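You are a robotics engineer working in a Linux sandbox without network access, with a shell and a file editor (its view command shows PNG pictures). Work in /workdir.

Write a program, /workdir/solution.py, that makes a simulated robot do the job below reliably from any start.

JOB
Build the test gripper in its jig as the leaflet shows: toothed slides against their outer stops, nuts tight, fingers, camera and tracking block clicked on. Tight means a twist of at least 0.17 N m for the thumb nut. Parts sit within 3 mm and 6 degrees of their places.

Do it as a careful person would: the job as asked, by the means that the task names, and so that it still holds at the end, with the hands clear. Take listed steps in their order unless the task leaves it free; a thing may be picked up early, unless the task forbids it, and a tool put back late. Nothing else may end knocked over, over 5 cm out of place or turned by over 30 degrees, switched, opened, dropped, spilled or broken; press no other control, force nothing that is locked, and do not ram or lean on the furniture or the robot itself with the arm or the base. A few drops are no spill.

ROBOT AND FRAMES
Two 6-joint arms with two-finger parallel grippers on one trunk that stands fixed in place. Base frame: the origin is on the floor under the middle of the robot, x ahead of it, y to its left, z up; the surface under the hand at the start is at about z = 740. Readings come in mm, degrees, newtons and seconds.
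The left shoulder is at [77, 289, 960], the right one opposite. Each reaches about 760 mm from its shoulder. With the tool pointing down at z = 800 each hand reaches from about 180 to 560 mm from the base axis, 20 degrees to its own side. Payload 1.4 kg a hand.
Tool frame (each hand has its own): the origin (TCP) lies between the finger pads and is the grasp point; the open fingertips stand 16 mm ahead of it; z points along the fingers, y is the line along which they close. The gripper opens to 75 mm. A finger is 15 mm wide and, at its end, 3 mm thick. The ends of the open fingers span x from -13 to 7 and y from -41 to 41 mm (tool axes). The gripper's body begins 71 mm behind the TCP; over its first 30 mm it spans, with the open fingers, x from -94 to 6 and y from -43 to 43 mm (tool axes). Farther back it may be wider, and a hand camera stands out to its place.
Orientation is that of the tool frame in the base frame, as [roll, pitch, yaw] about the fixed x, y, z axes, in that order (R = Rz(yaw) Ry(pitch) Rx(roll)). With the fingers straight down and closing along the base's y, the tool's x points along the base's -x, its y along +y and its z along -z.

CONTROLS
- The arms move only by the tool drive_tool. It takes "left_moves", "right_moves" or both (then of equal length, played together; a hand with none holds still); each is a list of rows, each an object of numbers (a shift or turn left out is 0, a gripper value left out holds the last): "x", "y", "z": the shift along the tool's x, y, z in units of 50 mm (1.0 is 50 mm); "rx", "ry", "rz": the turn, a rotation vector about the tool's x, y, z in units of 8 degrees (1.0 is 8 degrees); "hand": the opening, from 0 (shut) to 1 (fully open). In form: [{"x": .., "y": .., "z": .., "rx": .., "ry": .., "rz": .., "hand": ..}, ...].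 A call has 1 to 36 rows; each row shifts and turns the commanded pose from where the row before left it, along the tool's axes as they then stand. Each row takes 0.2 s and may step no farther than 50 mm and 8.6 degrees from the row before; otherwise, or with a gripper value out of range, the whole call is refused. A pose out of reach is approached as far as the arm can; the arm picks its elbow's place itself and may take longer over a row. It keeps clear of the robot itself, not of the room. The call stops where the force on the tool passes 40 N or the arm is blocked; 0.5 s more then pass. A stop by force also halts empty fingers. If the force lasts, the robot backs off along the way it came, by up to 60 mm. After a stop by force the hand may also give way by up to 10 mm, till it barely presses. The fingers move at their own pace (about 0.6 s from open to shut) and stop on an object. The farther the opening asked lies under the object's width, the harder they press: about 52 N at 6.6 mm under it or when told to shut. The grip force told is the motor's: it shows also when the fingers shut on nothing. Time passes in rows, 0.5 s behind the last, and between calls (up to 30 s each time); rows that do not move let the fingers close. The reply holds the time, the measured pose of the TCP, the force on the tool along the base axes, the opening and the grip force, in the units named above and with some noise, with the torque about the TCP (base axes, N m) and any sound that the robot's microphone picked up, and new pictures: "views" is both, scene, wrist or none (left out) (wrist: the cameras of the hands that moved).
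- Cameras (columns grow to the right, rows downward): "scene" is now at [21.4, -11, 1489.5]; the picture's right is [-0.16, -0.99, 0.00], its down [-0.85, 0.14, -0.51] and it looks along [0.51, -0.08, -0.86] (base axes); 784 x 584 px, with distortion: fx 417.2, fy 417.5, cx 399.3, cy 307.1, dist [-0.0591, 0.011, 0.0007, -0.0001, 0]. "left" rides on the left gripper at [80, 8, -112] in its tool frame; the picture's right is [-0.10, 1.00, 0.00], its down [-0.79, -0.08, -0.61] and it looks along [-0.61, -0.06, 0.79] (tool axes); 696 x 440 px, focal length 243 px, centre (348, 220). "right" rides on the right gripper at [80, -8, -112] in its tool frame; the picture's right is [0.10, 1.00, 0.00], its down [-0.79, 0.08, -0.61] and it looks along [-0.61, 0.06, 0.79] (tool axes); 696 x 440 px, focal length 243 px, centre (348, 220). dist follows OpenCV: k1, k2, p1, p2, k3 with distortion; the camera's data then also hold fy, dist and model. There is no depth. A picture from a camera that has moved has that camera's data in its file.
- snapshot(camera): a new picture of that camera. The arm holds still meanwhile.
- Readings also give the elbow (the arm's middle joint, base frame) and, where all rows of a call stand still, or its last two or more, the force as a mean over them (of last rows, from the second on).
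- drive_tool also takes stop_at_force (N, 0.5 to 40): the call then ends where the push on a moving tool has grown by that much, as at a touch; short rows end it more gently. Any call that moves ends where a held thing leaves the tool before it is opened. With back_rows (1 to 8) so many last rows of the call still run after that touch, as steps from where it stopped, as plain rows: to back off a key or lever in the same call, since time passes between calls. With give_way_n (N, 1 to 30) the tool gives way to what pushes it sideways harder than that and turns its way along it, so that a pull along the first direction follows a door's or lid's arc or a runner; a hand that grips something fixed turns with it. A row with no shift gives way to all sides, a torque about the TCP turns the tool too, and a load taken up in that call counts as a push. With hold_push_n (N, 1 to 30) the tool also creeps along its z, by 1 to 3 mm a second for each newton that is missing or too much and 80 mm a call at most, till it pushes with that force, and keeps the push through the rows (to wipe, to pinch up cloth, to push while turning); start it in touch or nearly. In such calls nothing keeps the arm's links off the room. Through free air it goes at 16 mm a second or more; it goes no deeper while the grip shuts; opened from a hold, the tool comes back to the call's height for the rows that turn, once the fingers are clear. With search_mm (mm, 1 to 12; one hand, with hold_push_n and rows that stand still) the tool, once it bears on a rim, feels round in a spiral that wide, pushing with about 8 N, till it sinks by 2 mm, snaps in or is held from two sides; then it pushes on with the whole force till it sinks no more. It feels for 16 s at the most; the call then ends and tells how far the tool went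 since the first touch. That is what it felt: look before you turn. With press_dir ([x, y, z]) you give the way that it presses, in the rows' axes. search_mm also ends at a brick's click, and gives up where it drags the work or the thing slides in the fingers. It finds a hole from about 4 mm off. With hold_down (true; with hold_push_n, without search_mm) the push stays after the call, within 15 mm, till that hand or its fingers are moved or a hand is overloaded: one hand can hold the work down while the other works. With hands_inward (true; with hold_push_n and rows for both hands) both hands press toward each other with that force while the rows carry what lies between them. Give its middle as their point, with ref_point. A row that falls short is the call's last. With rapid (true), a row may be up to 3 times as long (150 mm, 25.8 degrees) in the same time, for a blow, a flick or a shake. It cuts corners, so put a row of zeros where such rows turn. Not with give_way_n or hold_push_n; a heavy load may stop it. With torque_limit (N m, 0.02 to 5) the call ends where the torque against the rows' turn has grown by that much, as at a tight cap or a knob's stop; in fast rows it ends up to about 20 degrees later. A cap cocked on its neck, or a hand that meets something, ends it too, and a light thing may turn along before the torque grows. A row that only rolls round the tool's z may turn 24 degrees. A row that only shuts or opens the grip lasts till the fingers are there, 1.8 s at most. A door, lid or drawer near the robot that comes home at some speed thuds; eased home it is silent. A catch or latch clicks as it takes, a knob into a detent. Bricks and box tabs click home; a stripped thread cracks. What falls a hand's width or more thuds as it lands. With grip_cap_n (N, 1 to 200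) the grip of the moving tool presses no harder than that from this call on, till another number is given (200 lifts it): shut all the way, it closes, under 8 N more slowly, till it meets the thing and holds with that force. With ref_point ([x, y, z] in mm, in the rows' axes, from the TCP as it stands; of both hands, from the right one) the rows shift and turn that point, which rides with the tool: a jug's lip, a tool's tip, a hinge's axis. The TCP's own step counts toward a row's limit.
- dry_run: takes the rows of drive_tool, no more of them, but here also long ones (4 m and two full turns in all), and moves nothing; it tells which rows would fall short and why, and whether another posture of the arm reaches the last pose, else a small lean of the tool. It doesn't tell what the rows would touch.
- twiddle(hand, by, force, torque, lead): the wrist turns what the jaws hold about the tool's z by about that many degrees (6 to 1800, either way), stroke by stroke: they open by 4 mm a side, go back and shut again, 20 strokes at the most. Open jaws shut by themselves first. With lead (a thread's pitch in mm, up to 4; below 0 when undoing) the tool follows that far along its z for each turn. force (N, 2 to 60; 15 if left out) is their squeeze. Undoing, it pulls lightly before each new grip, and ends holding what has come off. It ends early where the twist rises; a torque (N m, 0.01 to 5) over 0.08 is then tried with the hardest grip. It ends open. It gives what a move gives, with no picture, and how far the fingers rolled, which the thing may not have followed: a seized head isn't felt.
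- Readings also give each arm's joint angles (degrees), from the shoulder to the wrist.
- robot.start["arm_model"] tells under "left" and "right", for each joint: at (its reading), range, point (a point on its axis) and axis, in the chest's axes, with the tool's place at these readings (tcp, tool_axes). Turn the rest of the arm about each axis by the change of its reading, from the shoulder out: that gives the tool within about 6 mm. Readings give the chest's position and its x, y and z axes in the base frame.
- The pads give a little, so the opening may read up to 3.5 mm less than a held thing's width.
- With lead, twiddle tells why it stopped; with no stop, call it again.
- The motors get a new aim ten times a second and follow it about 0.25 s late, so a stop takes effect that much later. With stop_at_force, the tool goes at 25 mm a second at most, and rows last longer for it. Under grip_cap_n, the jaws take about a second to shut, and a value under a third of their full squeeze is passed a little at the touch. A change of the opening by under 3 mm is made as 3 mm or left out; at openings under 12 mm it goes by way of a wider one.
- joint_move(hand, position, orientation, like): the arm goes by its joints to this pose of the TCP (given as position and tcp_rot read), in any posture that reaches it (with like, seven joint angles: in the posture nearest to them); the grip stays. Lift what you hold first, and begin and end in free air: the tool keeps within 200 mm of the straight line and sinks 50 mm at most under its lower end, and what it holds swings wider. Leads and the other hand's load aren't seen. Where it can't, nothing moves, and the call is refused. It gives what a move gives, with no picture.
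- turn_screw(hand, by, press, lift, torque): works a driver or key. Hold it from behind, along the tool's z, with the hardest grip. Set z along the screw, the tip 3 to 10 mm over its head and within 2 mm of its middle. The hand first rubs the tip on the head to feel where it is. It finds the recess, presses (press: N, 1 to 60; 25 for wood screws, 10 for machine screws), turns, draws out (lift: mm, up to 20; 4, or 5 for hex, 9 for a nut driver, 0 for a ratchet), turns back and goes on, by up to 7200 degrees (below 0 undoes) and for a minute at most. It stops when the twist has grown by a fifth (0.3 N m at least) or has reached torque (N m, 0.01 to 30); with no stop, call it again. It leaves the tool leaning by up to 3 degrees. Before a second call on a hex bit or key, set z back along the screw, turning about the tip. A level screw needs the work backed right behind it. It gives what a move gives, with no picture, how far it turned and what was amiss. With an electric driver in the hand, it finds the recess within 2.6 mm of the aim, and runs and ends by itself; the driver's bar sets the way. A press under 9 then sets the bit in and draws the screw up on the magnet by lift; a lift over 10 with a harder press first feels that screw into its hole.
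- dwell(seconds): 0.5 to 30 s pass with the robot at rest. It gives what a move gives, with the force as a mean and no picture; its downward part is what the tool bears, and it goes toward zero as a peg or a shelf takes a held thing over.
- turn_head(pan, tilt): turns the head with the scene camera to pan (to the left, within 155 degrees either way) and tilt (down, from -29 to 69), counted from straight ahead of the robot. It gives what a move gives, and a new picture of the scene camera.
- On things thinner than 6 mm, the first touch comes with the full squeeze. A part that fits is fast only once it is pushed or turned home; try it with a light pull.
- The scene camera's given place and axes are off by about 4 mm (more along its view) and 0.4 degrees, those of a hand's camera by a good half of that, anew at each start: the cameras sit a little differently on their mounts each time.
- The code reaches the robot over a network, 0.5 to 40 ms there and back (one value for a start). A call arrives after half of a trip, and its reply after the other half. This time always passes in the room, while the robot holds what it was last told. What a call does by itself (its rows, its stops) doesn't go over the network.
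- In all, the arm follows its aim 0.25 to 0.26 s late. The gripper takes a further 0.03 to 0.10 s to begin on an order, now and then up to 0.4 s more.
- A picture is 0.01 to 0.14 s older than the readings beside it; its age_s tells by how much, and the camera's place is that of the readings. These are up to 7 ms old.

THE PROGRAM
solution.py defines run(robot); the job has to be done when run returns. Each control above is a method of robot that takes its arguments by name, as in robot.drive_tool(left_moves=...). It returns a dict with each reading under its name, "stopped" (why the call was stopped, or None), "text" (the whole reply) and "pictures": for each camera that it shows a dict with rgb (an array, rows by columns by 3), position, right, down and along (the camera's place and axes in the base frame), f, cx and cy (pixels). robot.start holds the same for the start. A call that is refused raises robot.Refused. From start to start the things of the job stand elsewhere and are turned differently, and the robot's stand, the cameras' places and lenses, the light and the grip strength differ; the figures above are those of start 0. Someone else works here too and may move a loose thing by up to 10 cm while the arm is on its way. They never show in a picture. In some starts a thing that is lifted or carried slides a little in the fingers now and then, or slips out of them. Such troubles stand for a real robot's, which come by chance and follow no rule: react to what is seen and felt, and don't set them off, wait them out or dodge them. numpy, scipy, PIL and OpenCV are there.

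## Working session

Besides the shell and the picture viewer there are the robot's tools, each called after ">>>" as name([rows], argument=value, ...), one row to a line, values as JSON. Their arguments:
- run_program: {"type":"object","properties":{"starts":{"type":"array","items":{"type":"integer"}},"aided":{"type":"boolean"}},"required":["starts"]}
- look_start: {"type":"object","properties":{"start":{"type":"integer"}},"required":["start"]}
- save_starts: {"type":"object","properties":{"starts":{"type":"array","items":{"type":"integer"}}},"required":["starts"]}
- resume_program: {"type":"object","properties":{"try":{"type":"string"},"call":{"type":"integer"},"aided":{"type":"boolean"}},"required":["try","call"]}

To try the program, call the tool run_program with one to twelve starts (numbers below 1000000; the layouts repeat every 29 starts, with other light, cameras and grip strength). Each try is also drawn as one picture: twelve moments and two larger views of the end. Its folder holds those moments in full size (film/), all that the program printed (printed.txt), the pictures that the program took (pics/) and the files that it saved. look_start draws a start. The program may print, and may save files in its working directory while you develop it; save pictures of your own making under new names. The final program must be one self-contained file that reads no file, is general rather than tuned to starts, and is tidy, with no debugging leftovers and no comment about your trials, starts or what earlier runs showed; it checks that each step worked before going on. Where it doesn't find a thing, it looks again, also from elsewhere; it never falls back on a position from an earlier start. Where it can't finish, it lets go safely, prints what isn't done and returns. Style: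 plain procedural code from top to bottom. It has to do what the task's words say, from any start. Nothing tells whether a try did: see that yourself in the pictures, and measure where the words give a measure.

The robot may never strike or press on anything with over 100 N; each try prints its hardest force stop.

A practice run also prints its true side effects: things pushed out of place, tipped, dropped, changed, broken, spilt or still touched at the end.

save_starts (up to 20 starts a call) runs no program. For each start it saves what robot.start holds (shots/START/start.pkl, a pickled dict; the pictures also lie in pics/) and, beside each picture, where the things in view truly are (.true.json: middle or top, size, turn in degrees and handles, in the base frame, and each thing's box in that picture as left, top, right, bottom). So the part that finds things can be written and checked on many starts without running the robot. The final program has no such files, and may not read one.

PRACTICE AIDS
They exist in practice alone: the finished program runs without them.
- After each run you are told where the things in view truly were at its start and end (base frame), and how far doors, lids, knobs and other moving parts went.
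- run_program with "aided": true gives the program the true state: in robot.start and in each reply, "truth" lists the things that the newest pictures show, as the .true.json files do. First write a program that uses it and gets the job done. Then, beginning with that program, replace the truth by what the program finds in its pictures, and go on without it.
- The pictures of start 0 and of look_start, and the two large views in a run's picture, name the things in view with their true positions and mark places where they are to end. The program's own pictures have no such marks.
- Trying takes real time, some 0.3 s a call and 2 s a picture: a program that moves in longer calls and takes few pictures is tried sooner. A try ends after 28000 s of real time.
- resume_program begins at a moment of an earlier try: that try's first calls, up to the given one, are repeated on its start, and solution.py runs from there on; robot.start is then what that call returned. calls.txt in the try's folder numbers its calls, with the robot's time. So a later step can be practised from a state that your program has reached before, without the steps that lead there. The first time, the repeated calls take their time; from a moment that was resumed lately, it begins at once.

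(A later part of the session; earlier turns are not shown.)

>>> run_program(starts=[96420,420031,241942,902619,86168,977383,86653,286825,91466,952579,557245,207530])

```text
start 96420: the program ran to its end; ended at 1839 s after 937 calls; force stops 0; side effects: none; picture: runs/084_start96420/film.png
truly, at the start (base frame, mm): servo motor middle [326.0, 250.0, 766.0], turned 17.0 degrees; driver card middle [565.0, -164.0, 762.0], turned -90.0 degrees; guide deck middle [655.0, -30.0, 752.0], turned 29.0 degrees; brass pinion middle [481.0, 301.0, 749.0], turned 48.0 degrees; toothed slide middle [382.0, -171.0, 753.0], turned 41.0 degrees; toothed slide middle [423.0, -257.0, 753.0], turned -115.0 degrees; slotted cover middle [649.0, 242.0, 748.0], turned 162.0 degrees; rubber fingertip middle [517.0, -98.0, 749.0], turned 119.0 degrees; rubber fingertip middle [667.0, -144.0, 749.0], turned -141.0 degrees; thumb nut middle [404.0, 72.0, 748.0], turned -32.0 degrees; gripper finger middle [617.0, -202.0, 749.0], turned 56.0 degrees; thumb nut middle [291.0, 30.0, 748.0], turned -24.0 degrees; gripper finger middle [601.0, -247.0, 752.0], turned -52.0 degrees; wrist camera middle [456.0, -147.0, 752.0], turned 5.0 degrees; tracking block middle [433.0, 352.0, 752.0], turned -17.0 degrees; gripper housing middle [495.0, 30.0, 779.0], turned -90.0 degrees
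truly, at the end (base frame, mm): guide deck middle [495.0, 29.0, 786.0], turned 90.0 degrees; brass pinion middle [495.0, 29.0, 800.0], turned 90.0 degrees; slotted cover middle [495.0, 29.0, 807.0], turned 90.0 degrees; rubber fingertip middle [495.0, 58.0, 853.0], turned 90.0 degrees; rubber fingertip middle [494.0, 0.0, 853.0], turned -92.0 degrees; thumb nut middle [533.0, 30.0, 812.0], turned -174.0 degrees; gripper finger middle [494.0, -7.0, 832.0], turned -92.0 degrees; thumb nut middle [457.0, 30.0, 812.0], turned 148.0 degrees; gripper finger middle [495.0, 65.0, 832.0], turned 90.0 degrees; wrist camera middle [495.0, -40.0, 789.0], turned -90.0 degrees; tracking block middle [495.0, 100.0, 786.0], turned -91.0 degrees; tennis ball middle [522.0, 473.0, 777.0], turned -66.0 degrees; small grey dish middle [522.0, 473.0, 750.0], turned -66.0 degrees
The servo is in place.
Trouble: the card is not where it was.
The driver card is in place.
The guide deck is in place.
The pinion is in place.
The left slide is in place.
The right slide is in place.
The cover is in place.
The far thumb nut is in place.
The near thumb nut is in place.
The tracking block is in place.
The wrist camera is in place.
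The left finger is in place.
The right finger is in place.
The left fingertip is in place.
The right fingertip is in place.
The gripper is built.

start 420031: the program ran to its end; ended at 1639 s after 869 calls; force stops 0; side effects: none; picture: runs/084_start420031/film.png
truly, at the start (base frame, mm): servo motor middle [326.0, 250.0, 766.0], turned 17.0 degrees; driver card middle [565.0, -164.0, 762.0], turned -90.0 degrees; guide deck middle [655.0, -30.0, 752.0], turned 29.0 degrees; brass pinion middle [481.0, 301.0, 749.0], turned 48.0 degrees; toothed slide middle [382.0, -171.0, 753.0], turned 41.0 degrees; toothed slide middle [423.0, -257.0, 753.0], turned -115.0 degrees; slotted cover middle [649.0, 242.0, 748.0], turned 162.0 degrees; rubber fingertip middle [517.0, -98.0, 749.0], turned 119.0 degrees; rubber fingertip middle [667.0, -144.0, 749.0], turned -141.0 degrees; thumb nut middle [404.0, 72.0, 748.0], turned -32.0 degrees; gripper finger middle [617.0, -202.0, 749.0], turned 56.0 degrees; thumb nut middle [291.0, 30.0, 748.0], turned -24.0 degrees; gripper finger middle [601.0, -247.0, 752.0], turned -52.0 degrees; wrist camera middle [456.0, -147.0, 752.0], turned 5.0 degrees; tracking block middle [433.0, 352.0, 752.0], turned -17.0 degrees; gripper housing middle [495.0, 30.0, 779.0], turned -90.0 degrees
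truly, at the end (base frame, mm): guide deck middle [494.0, 30.0, 786.0], turned 90.0 degrees; slotted cover middle [495.0, 29.0, 807.0], turned 90.0 degrees; rubber fingertip middle [495.0, 58.0, 853.0], turned 90.0 degrees; rubber fingertip middle [495.0, 0.0, 853.0], turned -90.0 degrees; thumb nut middle [533.0, 30.0, 812.0], turned -162.0 degrees; gripper finger middle [494.0, -7.0, 832.0], turned -90.0 degrees; thumb nut middle [457.0, 30.0, 812.0], turned -91.0 degrees; gripper finger middle [495.0, 65.0, 832.0], turned 90.0 degrees; wrist camera middle [495.0, -40.0, 789.0], turned -90.0 degrees; tracking block middle [495.0, 100.0, 786.0], turned -90.0 degrees; tennis ball middle [522.0, 473.0, 777.0], turned -66.0 degrees; small grey dish middle [522.0, 473.0, 750.0], turned -66.0 degrees
The servo is in place.
The driver card is in place.
The guide deck is in place.
The pinion is in place.
The left slide is in place.
The right slide is in place.
The cover is in place.
The far thumb nut is in place.
The near thumb nut is in place.
The tracking block is in place.
Trouble: the camera is not where it was.
The wrist camera is in place.
The left finger is in place.
The right finger is in place.
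The left fingertip is in place.
The right fingertip is in place.
The gripper is built.

start 241942: the program ran to its end; ended at 1605 s after 838 calls; force stops 0; side effects: none; picture: runs/084_start241942/film.png
truly, at the start (base frame, mm): servo motor middle [326.0, 250.0, 766.0], turned 17.0 degrees; driver card middle [565.0, -164.0, 762.0], turned -90.0 degrees; guide deck middle [655.0, -30.0, 752.0], turned 29.0 degrees; brass pinion middle [481.0, 300.0, 749.0], turned 48.0 degrees; toothed slide middle [382.0, -171.0, 753.0], turned 41.0 degrees; toothed slide middle [423.0, -257.0, 753.0], turned -115.0 degrees; slotted cover middle [649.0, 242.0, 748.0], turned 162.0 degrees; rubber fingertip middle [517.0, -98.0, 749.0], turned 119.0 degrees; rubber fingertip middle [667.0, -144.0, 749.0], turned -141.0 degrees; thumb nut middle [404.0, 72.0, 748.0], turned -32.0 degrees; gripper finger middle [617.0, -202.0, 749.0], turned 56.0 degrees; thumb nut middle [291.0, 30.0, 748.0], turned -24.0 degrees; gripper finger middle [600.0, -247.0, 752.0], turned -52.0 degrees; wrist camera middle [456.0, -147.0, 752.0], turned 5.0 degrees; tracking block middle [433.0, 352.0, 752.0], turned -17.0 degrees; gripper housing middle [495.0, 30.0, 779.0], turned -90.0 degrees
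truly, at the end (base frame, mm): guide deck middle [494.0, 30.0, 786.0], turned 89.0 degrees; slotted cover middle [495.0, 30.0, 807.0], turned 90.0 degrees; rubber fingertip middle [495.0, 58.0, 853.0], turned 92.0 degrees; rubber fingertip middle [494.0, 0.0, 853.0], turned -91.0 degrees; thumb nut middle [533.0, 29.0, 812.0], turned -177.0 degrees; gripper finger middle [494.0, -7.0, 832.0], turned -90.0 degrees; thumb nut middle [457.0, 30.0, 812.0], turned -94.0 degrees; gripper finger middle [495.0, 65.0, 832.0], turned 91.0 degrees; wrist camera middle [494.0, -40.0, 789.0], turned -91.0 degrees; tracking block middle [495.0, 100.0, 786.0], turned -91.0 degrees; tennis ball middle [522.0, 473.0, 777.0], turned -66.0 degrees; small grey dish middle [522.0, 473.0, 750.0], turned -66.0 degrees
The servo is in place.
The driver card is in place.
The guide deck is in place.
The pinion is in place.
The left slide is in place.
The right slide is in place.
The cover is in place.
The far thumb nut is in place.
The near thumb nut is in place.
The tracking block is in place.
The wrist camera is in place.
The left finger is in place.
The right finger is in place.
The left fingertip is in place.
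The right fingertip is in place.
The gripper is built.

start 902619: the program ran to its end; ended at 1731 s after 863 calls; force stops 0; side effects: none; picture: runs/084_start902619/film.png
truly, at the start (base frame, mm): servo motor middle [673.0, 206.0, 766.0], turned 153.0 degrees; driver card middle [565.0, -264.0, 762.0], turned -90.0 degrees; guide deck middle [447.0, 136.0, 752.0], turned -19.0 degrees; brass pinion middle [329.0, 74.0, 749.0], turned -110.0 degrees; toothed slide middle [332.0, -98.0, 753.0], turned -77.0 degrees; toothed slide middle [475.0, -406.0, 753.0], turned 31.0 degrees; slotted cover middle [638.0, 34.0, 748.0], turned 106.0 degrees; rubber fingertip middle [368.0, -422.0, 749.0], turned 57.0 degrees; rubber fingertip middle [596.0, -182.0, 749.0], turned 55.0 degrees; thumb nut middle [408.0, -28.0, 748.0], turned 146.0 degrees; gripper finger middle [629.0, -330.0, 748.0], turned 159.0 degrees; thumb nut middle [508.0, -207.0, 748.0], turned 127.0 degrees; gripper finger middle [509.0, -484.0, 748.0], turned -166.0 degrees; wrist camera middle [464.0, -294.0, 752.0], turned -67.0 degrees; tracking block middle [523.0, 254.0, 752.0], turned 180.0 degrees; gripper housing middle [495.0, -70.0, 779.0], turned -90.0 degrees
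truly, at the end (base frame, mm): guide deck middle [495.0, -71.0, 786.0], turned -91.0 degrees; brass pinion middle [495.0, -71.0, 800.0], turned -90.0 degrees; toothed slide middle [503.0, -54.0, 804.0], turned 90.0 degrees; slotted cover middle [495.0, -71.0, 807.0], turned 89.0 degrees; rubber fingertip middle [495.0, -42.0, 853.0], turned 89.0 degrees; rubber fingertip middle [494.0, -100.0, 853.0], turned 89.0 degrees; thumb nut middle [457.0, -71.0, 812.0], turned 90.0 degrees; gripper finger middle [494.0, -107.0, 832.0], turned -91.0 degrees; thumb nut middle [533.0, -71.0, 812.0], turned 106.0 degrees; gripper finger middle [495.0, -35.0, 832.0], turned 89.0 degrees; wrist camera middle [495.0, -141.0, 789.0], turned -90.0 degrees; tracking block middle [495.0, -1.0, 786.0], turned -91.0 degrees; tennis ball middle [372.0, 352.0, 777.0], turned -50.0 degrees; small grey dish middle [372.0, 352.0, 750.0], turned -50.0 degrees
The servo is in place.
The driver card is in place.
The guide deck is in place.
The pinion is in place.
The left slide is in place.
The right slide is in place.
The cover is in place.
The far thumb nut is in place.
The near thumb nut is in place.
The tracking block is in place.
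The wrist camera is in place.
The left finger is in place.
The right finger is in place.
The left fingertip is in place.
The right fingertip is in place.
The gripper is built.

start 86168: the program ran to its end; ended at 1547 s after 789 calls; force stops 0; side effects: none; picture: runs/084_start86168/film.png
truly, at the start (base frame, mm): servo motor middle [438.0, -235.0, 766.0], turned -25.0 degrees; driver card middle [565.0, -264.0, 762.0], turned -90.0 degrees; guide deck middle [469.0, 96.0, 752.0], turned -86.0 degrees; brass pinion middle [328.0, -101.0, 749.0], turned 42.0 degrees; toothed slide middle [367.0, -304.0, 753.0], turned 114.0 degrees; toothed slide middle [284.0, -337.0, 753.0], turned 54.0 degrees; slotted cover middle [650.0, 74.0, 748.0], turned 18.0 degrees; rubber fingertip middle [386.0, -374.0, 749.0], turned 65.0 degrees; rubber fingertip middle [435.0, -183.0, 749.0], turned 39.0 degrees; thumb nut middle [382.0, 128.0, 748.0], turned -71.0 degrees; gripper finger middle [448.0, -323.0, 748.0], turned 170.0 degrees; thumb nut middle [398.0, -102.0, 748.0], turned -69.0 degrees; gripper finger middle [676.0, -265.0, 748.0], turned -106.0 degrees; wrist camera middle [370.0, -222.0, 752.0], turned -119.0 degrees; tracking block middle [376.0, 182.0, 752.0], turned 79.0 degrees; tennis ball middle [378.0, 360.0, 777.0], turned -70.0 degrees
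truly, at the end (base frame, mm): guide deck middle [495.0, -70.0, 786.0], turned -91.0 degrees; brass pinion middle [495.0, -70.0, 800.0], turned 90.0 degrees; toothed slide middle [503.0, -53.0, 804.0], turned 90.0 degrees; slotted cover middle [495.0, -70.0, 807.0], turned -90.0 degrees; rubber fingertip middle [495.0, -41.0, 853.0], turned 89.0 degrees; rubber fingertip middle [495.0, -99.0, 853.0], turned 89.0 degrees; thumb nut middle [457.0, -70.0, 812.0], turned 172.0 degrees; gripper finger middle [495.0, -34.0, 832.0], turned 88.0 degrees; thumb nut middle [533.0, -70.0, 812.0], turned -123.0 degrees; gripper finger middle [494.0, -106.0, 832.0], turned -91.0 degrees; wrist camera middle [494.0, -140.0, 789.0], turned -91.0 degrees; tracking block middle [496.0, 0.0, 786.0], turned -92.0 degrees; tennis ball middle [378.0, 360.0, 777.0], turned -70.0 degrees; small grey dish middle [378.0, 360.0, 750.0], turned -70.0 degrees
The servo is in place.
The driver card is in place.
The guide deck is in place.
The pinion is in place.
The left slide is in place.
The right slide is in place.
Trouble: the cover is not where it was.
The cover is in place.
The far thumb nut is in place.
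The near thumb nut is in place.
The tracking block is in place.
The wrist camera is in place.
The left finger is in place.
The right finger is in place.
The left fingertip is in place.
The right fingertip is in place.
The gripper is built.

start 977383: the program ran to its end; ended at 2111 s after 1101 calls; force stops 0; side effects: none; picture: runs/084_start977383/film.png
truly, at the start (base frame, mm): servo motor middle [544.0, 228.0, 766.0], turned -154.0 degrees; driver card middle [665.0, -264.0, 762.0], turned -90.0 degrees; guide deck middle [445.0, 82.0, 752.0], turned -29.0 degrees; brass pinion middle [473.0, 239.0, 749.0], turned 48.0 degrees; toothed slide middle [546.0, -246.0, 753.0], turned 22.0 degrees; toothed slide middle [487.0, -446.0, 753.0], turned -35.0 degrees; slotted cover middle [714.0, 235.0, 748.0], turned 96.0 degrees; rubber fingertip middle [475.0, -216.0, 749.0], turned 73.0 degrees; rubber fingertip middle [595.0, -378.0, 749.0], turned -162.0 degrees; thumb nut middle [485.0, -164.0, 748.0], turned -85.0 degrees; gripper finger middle [732.0, -208.0, 748.0], turned 112.0 degrees; thumb nut middle [412.0, -109.0, 748.0], turned 54.0 degrees; gripper finger middle [562.0, -452.0, 748.0], turned 32.0 degrees; wrist camera middle [584.0, -305.0, 752.0], turned -136.0 degrees; tracking block middle [721.0, -85.0, 752.0], turned -126.0 degrees; tennis ball middle [490.0, 371.0, 777.0], turned -109.0 degrees
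truly, at the end (base frame, mm): guide deck middle [594.0, -71.0, 786.0], turned -90.0 degrees; brass pinion middle [595.0, -71.0, 800.0], turned 1.0 degrees; toothed slide middle [602.0, -54.0, 804.0], turned 90.0 degrees; slotted cover middle [595.0, -70.0, 807.0], turned 90.0 degrees; rubber fingertip middle [594.0, -42.0, 853.0], turned 89.0 degrees; rubber fingertip middle [595.0, -100.0, 853.0], turned -91.0 degrees; thumb nut middle [633.0, -70.0, 812.0], turned -122.0 degrees; gripper finger middle [595.0, -107.0, 832.0], turned -91.0 degrees; thumb nut middle [557.0, -71.0, 812.0], turned 88.0 degrees; gripper finger middle [594.0, -35.0, 832.0], turned 89.0 degrees; wrist camera middle [595.0, -141.0, 789.0], turned 90.0 degrees; tracking block middle [595.0, -1.0, 786.0], turned -91.0 degrees; tennis ball middle [490.0, 371.0, 777.0], turned -109.0 degrees; small grey dish middle [490.0, 371.0, 750.0], turned -109.0 degrees
The servo is in place.
The driver card is in place.
The guide deck is in place.
The pinion is in place.
The left slide is in place.
The right slide is in place.
The cover is in place.
The far thumb nut is in place.
The near thumb nut is in place.
The tracking block is in place.
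The wrist camera is in place.
The left finger is in place.
The right finger is in place.
The left fingertip is in place.
The right fingertip is in place.
The gripper is built.

start 86653: the program ran to its end; ended at 1627 s after 839 calls; force stops 0; side effects: none; picture: runs/084_start86653/film.png
truly, at the start (base frame, mm): servo motor middle [469.0, 337.0, 766.0], turned 31.0 degrees; driver card middle [565.0, -164.0, 762.0], turned -90.0 degrees; guide deck middle [630.0, 304.0, 752.0], turned -179.0 degrees; brass pinion middle [438.0, 280.0, 749.0], turned -162.0 degrees; toothed slide middle [308.0, -115.0, 753.0], turned 87.0 degrees; toothed slide middle [389.0, -154.0, 753.0], turned -72.0 degrees; slotted cover middle [636.0, 80.0, 748.0], turned 60.0 degrees; rubber fingertip middle [327.0, -257.0, 749.0], turned 153.0 degrees; rubber fingertip middle [435.0, -248.0, 749.0], turned 61.0 degrees; thumb nut middle [325.0, 151.0, 748.0], turned 24.0 degrees; gripper finger middle [655.0, -189.0, 748.0], turned -105.0 degrees; thumb nut middle [297.0, -32.0, 748.0], turned 36.0 degrees; gripper finger middle [603.0, -277.0, 751.0], turned 89.0 degrees; wrist camera middle [495.0, -158.0, 752.0], turned 62.0 degrees; tracking block middle [439.0, 457.0, 752.0], turned -127.0 degrees; gripper housing middle [495.0, 30.0, 779.0], turned -90.0 degrees
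truly, at the end (base frame, mm): guide deck middle [494.0, 29.0, 786.0], turned 90.0 degrees; brass pinion middle [495.0, 30.0, 800.0], turned 176.0 degrees; toothed slide middle [503.0, 46.0, 804.0], turned 90.0 degrees; toothed slide middle [486.0, 13.0, 804.0], turned -90.0 degrees; slotted cover middle [494.0, 29.0, 807.0], turned 90.0 degrees; rubber fingertip middle [494.0, 1.0, 853.0], turned -90.0 degrees; rubber fingertip middle [495.0, 58.0, 853.0], turned 90.0 degrees; thumb nut middle [533.0, 29.0, 812.0], turned -107.0 degrees; gripper finger middle [494.0, -6.0, 832.0], turned -89.0 degrees; thumb nut middle [457.0, 29.0, 812.0], turned -29.0 degrees; gripper finger middle [494.0, 65.0, 832.0], turned 90.0 degrees; wrist camera middle [495.0, -41.0, 789.0], turned -90.0 degrees; tracking block middle [495.0, 99.0, 786.0], turned -91.0 degrees; tennis ball middle [547.0, 480.0, 777.0], turned -121.0 degrees; small grey dish middle [547.0, 480.0, 750.0], turned -121.0 degrees
The servo is in place.
The driver card is in place.
The guide deck is in place.
The pinion is in place.
The left slide is in place.
The right slide is in place.
Trouble: the cover is not where it was.
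The cover is in place.
The far thumb nut is in place.
The near thumb nut is in place.
The tracking block is in place.
The wrist camera is in place.
The left finger is in place.
The right finger is in place.
The left fingertip is in place.
The right fingertip is in place.
The gripper is built.

start 286825: the program ran to its end; ended at 1768 s after 895 calls; force stops 0; side effects: none; picture: runs/084_start286825/film.png
truly, at the start (base frame, mm): servo motor middle [291.0, 112.0, 766.0], turned 127.0 degrees; driver card middle [565.0, -114.0, 762.0], turned -90.0 degrees; guide deck middle [406.0, 259.0, 752.0], turned 173.0 degrees; brass pinion middle [439.0, -74.0, 749.0], turned 38.0 degrees; toothed slide middle [384.0, -112.0, 753.0], turned -99.0 degrees; toothed slide middle [389.0, -330.0, 753.0], turned -7.0 degrees; slotted cover middle [630.0, 200.0, 748.0], turned -22.0 degrees; rubber fingertip middle [569.0, -344.0, 749.0], turned -32.0 degrees; rubber fingertip middle [466.0, -192.0, 749.0], turned -25.0 degrees; thumb nut middle [372.0, 116.0, 748.0], turned -144.0 degrees; gripper finger middle [565.0, -168.0, 772.0], turned -90.0 degrees; thumb nut middle [407.0, -6.0, 748.0], turned -19.0 degrees; gripper finger middle [584.0, -242.0, 753.0], turned 1.0 degrees; wrist camera middle [365.0, -189.0, 752.0], turned 163.0 degrees; tracking block middle [536.0, 378.0, 752.0], turned 179.0 degrees; gripper housing middle [495.0, 80.0, 779.0], turned -90.0 degrees
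truly, at the end (base frame, mm): guide deck middle [494.0, 80.0, 786.0], turned 90.0 degrees; brass pinion middle [494.0, 80.0, 800.0], turned 90.0 degrees; toothed slide middle [503.0, 96.0, 804.0], turned 90.0 degrees; slotted cover middle [494.0, 80.0, 807.0], turned -90.0 degrees; rubber fingertip middle [494.0, 51.0, 853.0], turned -90.0 degrees; rubber fingertip middle [495.0, 108.0, 853.0], turned -90.0 degrees; thumb nut middle [533.0, 80.0, 812.0], turned 116.0 degrees; gripper finger middle [495.0, 115.0, 832.0], turned 90.0 degrees; thumb nut middle [457.0, 80.0, 812.0], turned -67.0 degrees; gripper finger middle [494.0, 44.0, 832.0], turned -90.0 degrees; wrist camera middle [495.0, 10.0, 789.0], turned -90.0 degrees; tracking block middle [495.0, 150.0, 786.0], turned -90.0 degrees; tennis ball middle [356.0, 418.0, 777.0], turned -66.0 degrees; small grey dish middle [356.0, 418.0, 750.0], turned -66.0 degrees
The servo is in place.
The driver card is in place.
The guide deck is in place.
The pinion is in place.
The left slide is in place.
The right slide is in place.
The cover is in place.
The far thumb nut is in place.
The near thumb nut is in place.
The tracking block is in place.
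The wrist camera is in place.
The left finger is in place.
The right finger is in place.
The left fingertip is in place.
The right fingertip is in place.
The gripper is built.

start 91466: the program ran to its end; ended at 1598 s after 822 calls; force stops 0; side effects: none; picture: runs/084_start91466/film.png
truly, at the start (base frame, mm): servo motor middle [341.0, -209.0, 766.0], turned 135.0 degrees; driver card middle [615.0, -264.0, 762.0], turned -90.0 degrees; guide deck middle [688.0, 214.0, 752.0], turned -138.0 degrees; brass pinion middle [502.0, 133.0, 749.0], turned -148.0 degrees; toothed slide middle [422.0, -191.0, 753.0], turned 32.0 degrees; toothed slide middle [359.0, -365.0, 753.0], turned -116.0 degrees; slotted cover middle [396.0, 163.0, 748.0], turned 18.0 degrees; rubber fingertip middle [346.0, -150.0, 749.0], turned -43.0 degrees; rubber fingertip middle [670.0, -91.0, 749.0], turned -125.0 degrees; thumb nut middle [460.0, -68.0, 748.0], turned -145.0 degrees; gripper finger middle [545.0, -303.0, 748.0], turned -102.0 degrees; thumb nut middle [387.0, -92.0, 748.0], turned 98.0 degrees; gripper finger middle [538.0, -441.0, 748.0], turned 98.0 degrees; wrist camera middle [475.0, -410.0, 752.0], turned 175.0 degrees; tracking block middle [491.0, 211.0, 752.0], turned 39.0 degrees; tennis ball middle [389.0, 310.0, 777.0], turned -92.0 degrees
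truly, at the end (base frame, mm): guide deck middle [544.0, -71.0, 786.0], turned -90.0 degrees; brass pinion middle [545.0, -71.0, 800.0], turned 179.0 degrees; toothed slide middle [553.0, -54.0, 804.0], turned 90.0 degrees; slotted cover middle [544.0, -71.0, 807.0], turned -90.0 degrees; rubber fingertip middle [545.0, -42.0, 853.0], turned 90.0 degrees; rubber fingertip middle [544.0, -100.0, 853.0], turned -91.0 degrees; thumb nut middle [583.0, -71.0, 812.0], turned -177.0 degrees; gripper finger middle [544.0, -107.0, 832.0], turned -91.0 degrees; thumb nut middle [507.0, -71.0, 812.0], turned 76.0 degrees; gripper finger middle [545.0, -35.0, 832.0], turned 90.0 degrees; wrist camera middle [545.0, -141.0, 789.0], turned -90.0 degrees; tracking block middle [545.0, -1.0, 786.0], turned -89.0 degrees; tennis ball middle [389.0, 310.0, 777.0], turned -92.0 degrees; small grey dish middle [389.0, 310.0, 750.0], turned -92.0 degrees
The servo is in place.
The driver card is in place.
The guide deck is in place.
The pinion is in place.
The left slide is in place.
The right slide is in place.
The cover is in place.
The far thumb nut is in place.
The near thumb nut is in place.
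The tracking block is in place.
Trouble: the jaws did not get round the camera.
The wrist camera is in place.
The left finger is in place.
The right finger is in place.
The left fingertip is in place.
The right fingertip is in place.
The gripper is built.

start 952579: the program ran to its end; ended at 1628 s after 835 calls; force stops 0; side effects: none; picture: runs/084_start952579/film.png
truly, at the start (base frame, mm): servo motor middle [377.0, 167.0, 766.0], turned -166.0 degrees; driver card middle [565.0, -314.0, 762.0], turned -90.0 degrees; guide deck middle [423.0, 61.0, 752.0], turned -54.0 degrees; brass pinion middle [375.0, 288.0, 749.0], turned 159.0 degrees; toothed slide middle [379.0, -272.0, 753.0], turned 130.0 degrees; toothed slide middle [452.0, -287.0, 753.0], turned -81.0 degrees; slotted cover middle [730.0, 87.0, 748.0], turned 63.0 degrees; rubber fingertip middle [632.0, -289.0, 749.0], turned 160.0 degrees; rubber fingertip middle [630.0, -379.0, 749.0], turned -101.0 degrees; thumb nut middle [298.0, -93.0, 748.0], turned -134.0 degrees; gripper finger middle [546.0, -347.0, 753.0], turned -81.0 degrees; thumb nut middle [384.0, -152.0, 748.0], turned -82.0 degrees; gripper finger middle [505.0, -530.0, 748.0], turned 180.0 degrees; wrist camera middle [463.0, -466.0, 752.0], turned 128.0 degrees; tracking block middle [603.0, 139.0, 752.0], turned 113.0 degrees; tennis ball middle [506.0, 328.0, 777.0], turned -101.0 degrees
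truly, at the end (base frame, mm): guide deck middle [494.0, -120.0, 786.0], turned -90.0 degrees; brass pinion middle [495.0, -120.0, 800.0], turned 90.0 degrees; toothed slide middle [502.0, -104.0, 804.0], turned 89.0 degrees; slotted cover middle [494.0, -120.0, 807.0], turned -90.0 degrees; rubber fingertip middle [494.0, -150.0, 853.0], turned -91.0 degrees; rubber fingertip middle [495.0, -91.0, 853.0], turned -91.0 degrees; thumb nut middle [457.0, -120.0, 812.0], turned 2.0 degrees; gripper finger middle [494.0, -157.0, 832.0], turned -91.0 degrees; thumb nut middle [533.0, -121.0, 812.0], turned -152.0 degrees; gripper finger middle [495.0, -84.0, 832.0], turned 89.0 degrees; wrist camera middle [494.0, -191.0, 789.0], turned -91.0 degrees; tracking block middle [495.0, -51.0, 786.0], turned -91.0 degrees; tennis ball middle [506.0, 328.0, 777.0], turned -101.0 degrees; small grey dish middle [506.0, 328.0, 750.0], turned -101.0 degrees
Trouble: the servo is not seen in its seat.
The servo is in place.
The driver card is in place.
The guide deck is in place.
The pinion is in place.
Trouble: the slide is not where it was.
The left slide is in place.
The right slide is in place.
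The cover is in place.
The far thumb nut is in place.
The near thumb nut is in place.
The tracking block is in place.
The wrist camera is in place.
The left finger is in place.
The right finger is in place.
The left fingertip is in place.
The right fingertip is in place.
The gripper is built.

start 557245: the program ran to its end; ended at 2008 s after 1050 calls; force stops 0; side effects: none; picture: runs/084_start557245/film.png
truly, at the start (base frame, mm): servo motor middle [332.0, 286.0, 766.0], turned 13.0 degrees; driver card middle [565.0, -114.0, 762.0], turned -90.0 degrees; guide deck middle [551.0, 296.0, 752.0], turned -26.0 degrees; brass pinion middle [398.0, 63.0, 749.0], turned -139.0 degrees; toothed slide middle [300.0, -21.0, 753.0], turned -74.0 degrees; toothed slide middle [459.0, -97.0, 753.0], turned -63.0 degrees; slotted cover middle [624.0, 87.0, 748.0], turned -160.0 degrees; rubber fingertip middle [645.0, -220.0, 749.0], turned -176.0 degrees; rubber fingertip middle [297.0, -271.0, 749.0], turned 131.0 degrees; thumb nut middle [364.0, 128.0, 748.0], turned 131.0 degrees; gripper finger middle [587.0, -207.0, 753.0], turned 27.0 degrees; thumb nut middle [403.0, -50.0, 748.0], turned -7.0 degrees; gripper finger middle [452.0, -291.0, 748.0], turned 25.0 degrees; wrist camera middle [435.0, -224.0, 752.0], turned 100.0 degrees; tracking block middle [558.0, 447.0, 752.0], turned -149.0 degrees; gripper housing middle [495.0, 80.0, 779.0], turned -90.0 degrees
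truly, at the end (base frame, mm): guide deck middle [495.0, 80.0, 786.0], turned -90.0 degrees; slotted cover middle [495.0, 80.0, 807.0], turned -90.0 degrees; rubber fingertip middle [494.0, 50.0, 853.0], turned -91.0 degrees; rubber fingertip middle [495.0, 109.0, 853.0], turned -91.0 degrees; thumb nut middle [533.0, 80.0, 812.0], turned -67.0 degrees; gripper finger middle [495.0, 43.0, 832.0], turned -91.0 degrees; thumb nut middle [457.0, 80.0, 812.0], turned -39.0 degrees; gripper finger middle [495.0, 116.0, 832.0], turned 89.0 degrees; wrist camera middle [495.0, 10.0, 789.0], turned -90.0 degrees; tracking block middle [495.0, 150.0, 786.0], turned -90.0 degrees; tennis ball middle [372.0, 497.0, 777.0], turned -56.0 degrees; small grey dish middle [372.0, 497.0, 750.0], turned -56.0 degrees
The servo is in place.
The driver card is in place.
The guide deck is in place.
The pinion is in place.
The left slide is in place.
The right slide is in place.
The cover is in place.
The far thumb nut is in place.
The near thumb nut is in place.
The tracking block is in place.
The wrist camera is in place.
The left finger is in place.
The right finger is in place.
Trouble: the left arm was stopped: stopped in row 7 (left hand): the held thing left the tool; the commanded pose is now the measured one.
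Trouble: the left fingertip does not go in.
The left fingertip is in place.
The right fingertip is in place.
The gripper is built.

start 207530: the program ran to its end; ended at 1710 s after 859 calls; force stops 0; side effects: none; picture: runs/084_start207530/film.png
truly, at the start (base frame, mm): servo motor middle [397.0, 122.0, 766.0], turned 85.0 degrees; driver card middle [565.0, -114.0, 762.0], turned -90.0 degrees; guide deck middle [413.0, 247.0, 752.0], turned -102.0 degrees; brass pinion middle [306.0, 351.0, 749.0], turned -136.0 degrees; toothed slide middle [397.0, -82.0, 753.0], turned -166.0 degrees; toothed slide middle [338.0, -234.0, 753.0], turned -70.0 degrees; slotted cover middle [621.0, 284.0, 748.0], turned -112.0 degrees; rubber fingertip middle [405.0, -8.0, 749.0], turned 139.0 degrees; rubber fingertip middle [678.0, -4.0, 749.0], turned 52.0 degrees; thumb nut middle [325.0, 71.0, 748.0], turned -33.0 degrees; gripper finger middle [612.0, -47.0, 748.0], turned 29.0 degrees; thumb nut middle [360.0, 4.0, 748.0], turned -65.0 degrees; gripper finger middle [497.0, -307.0, 748.0], turned -31.0 degrees; wrist camera middle [315.0, -162.0, 752.0], turned 61.0 degrees; tracking block middle [589.0, 94.0, 752.0], turned -157.0 degrees; tennis ball middle [416.0, 400.0, 777.0], turned -63.0 degrees
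truly, at the end (base frame, mm): guide deck middle [495.0, 79.0, 786.0], turned -90.0 degrees; brass pinion middle [496.0, 79.0, 800.0], turned -90.0 degrees; slotted cover middle [495.0, 79.0, 807.0], turned -90.0 degrees; rubber fingertip middle [495.0, 108.0, 853.0], turned 90.0 degrees; rubber fingertip middle [495.0, 50.0, 853.0], turned -91.0 degrees; thumb nut middle [457.0, 79.0, 812.0], turned -132.0 degrees; gripper finger middle [495.0, 43.0, 832.0], turned -90.0 degrees; thumb nut middle [533.0, 79.0, 812.0], turned -176.0 degrees; gripper finger middle [495.0, 115.0, 832.0], turned 90.0 degrees; wrist camera middle [495.0, 9.0, 789.0], turned -90.0 degrees; tracking block middle [495.0, 149.0, 786.0], turned -91.0 degrees; tennis ball middle [416.0, 400.0, 777.0], turned -63.0 degrees; small grey dish middle [416.0, 400.0, 750.0], turned -63.0 degrees
The servo is in place.
The driver card is in place.
The guide deck is in place.
The pinion is in place.
The left slide is in place.
The right slide is in place.
The cover is in place.
The far thumb nut is in place.
The near thumb nut is in place.
The tracking block is in place.
The wrist camera is in place.
The left finger is in place.
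The right finger is in place.
Trouble: the tip is not where it was.
The left fingertip is in place.
Trouble: the tip is not where it was.
The right fingertip is in place.
The gripper is built.
```

```bash
cd /workdir && md5sum solution.py old/final_084.py && wc -l solution.py && ls | head -50 && for s in 25302 461882 387596 805827 260805 558929 216854 519262 232917 197236 142148 887173; do echo -n "$s:"; find . -maxdepth 3 -name "*$s*" | wc -l; done
```

```text
c361cae1ac7a5050fa26f2570374f334  solution.py
c361cae1ac7a5050fa26f2570374f334  old/final_084.py
2916 solution.py
__pycache__
build.sh
mk
o
old
pics
rs
runs
shots
solution.py
src
start0
tr
w
x
25302:0
461882:0
387596:0
805827:0
260805:0
558929:0
216854:0
519262:0
232917:0
197236:0
142148:0
887173:0
```

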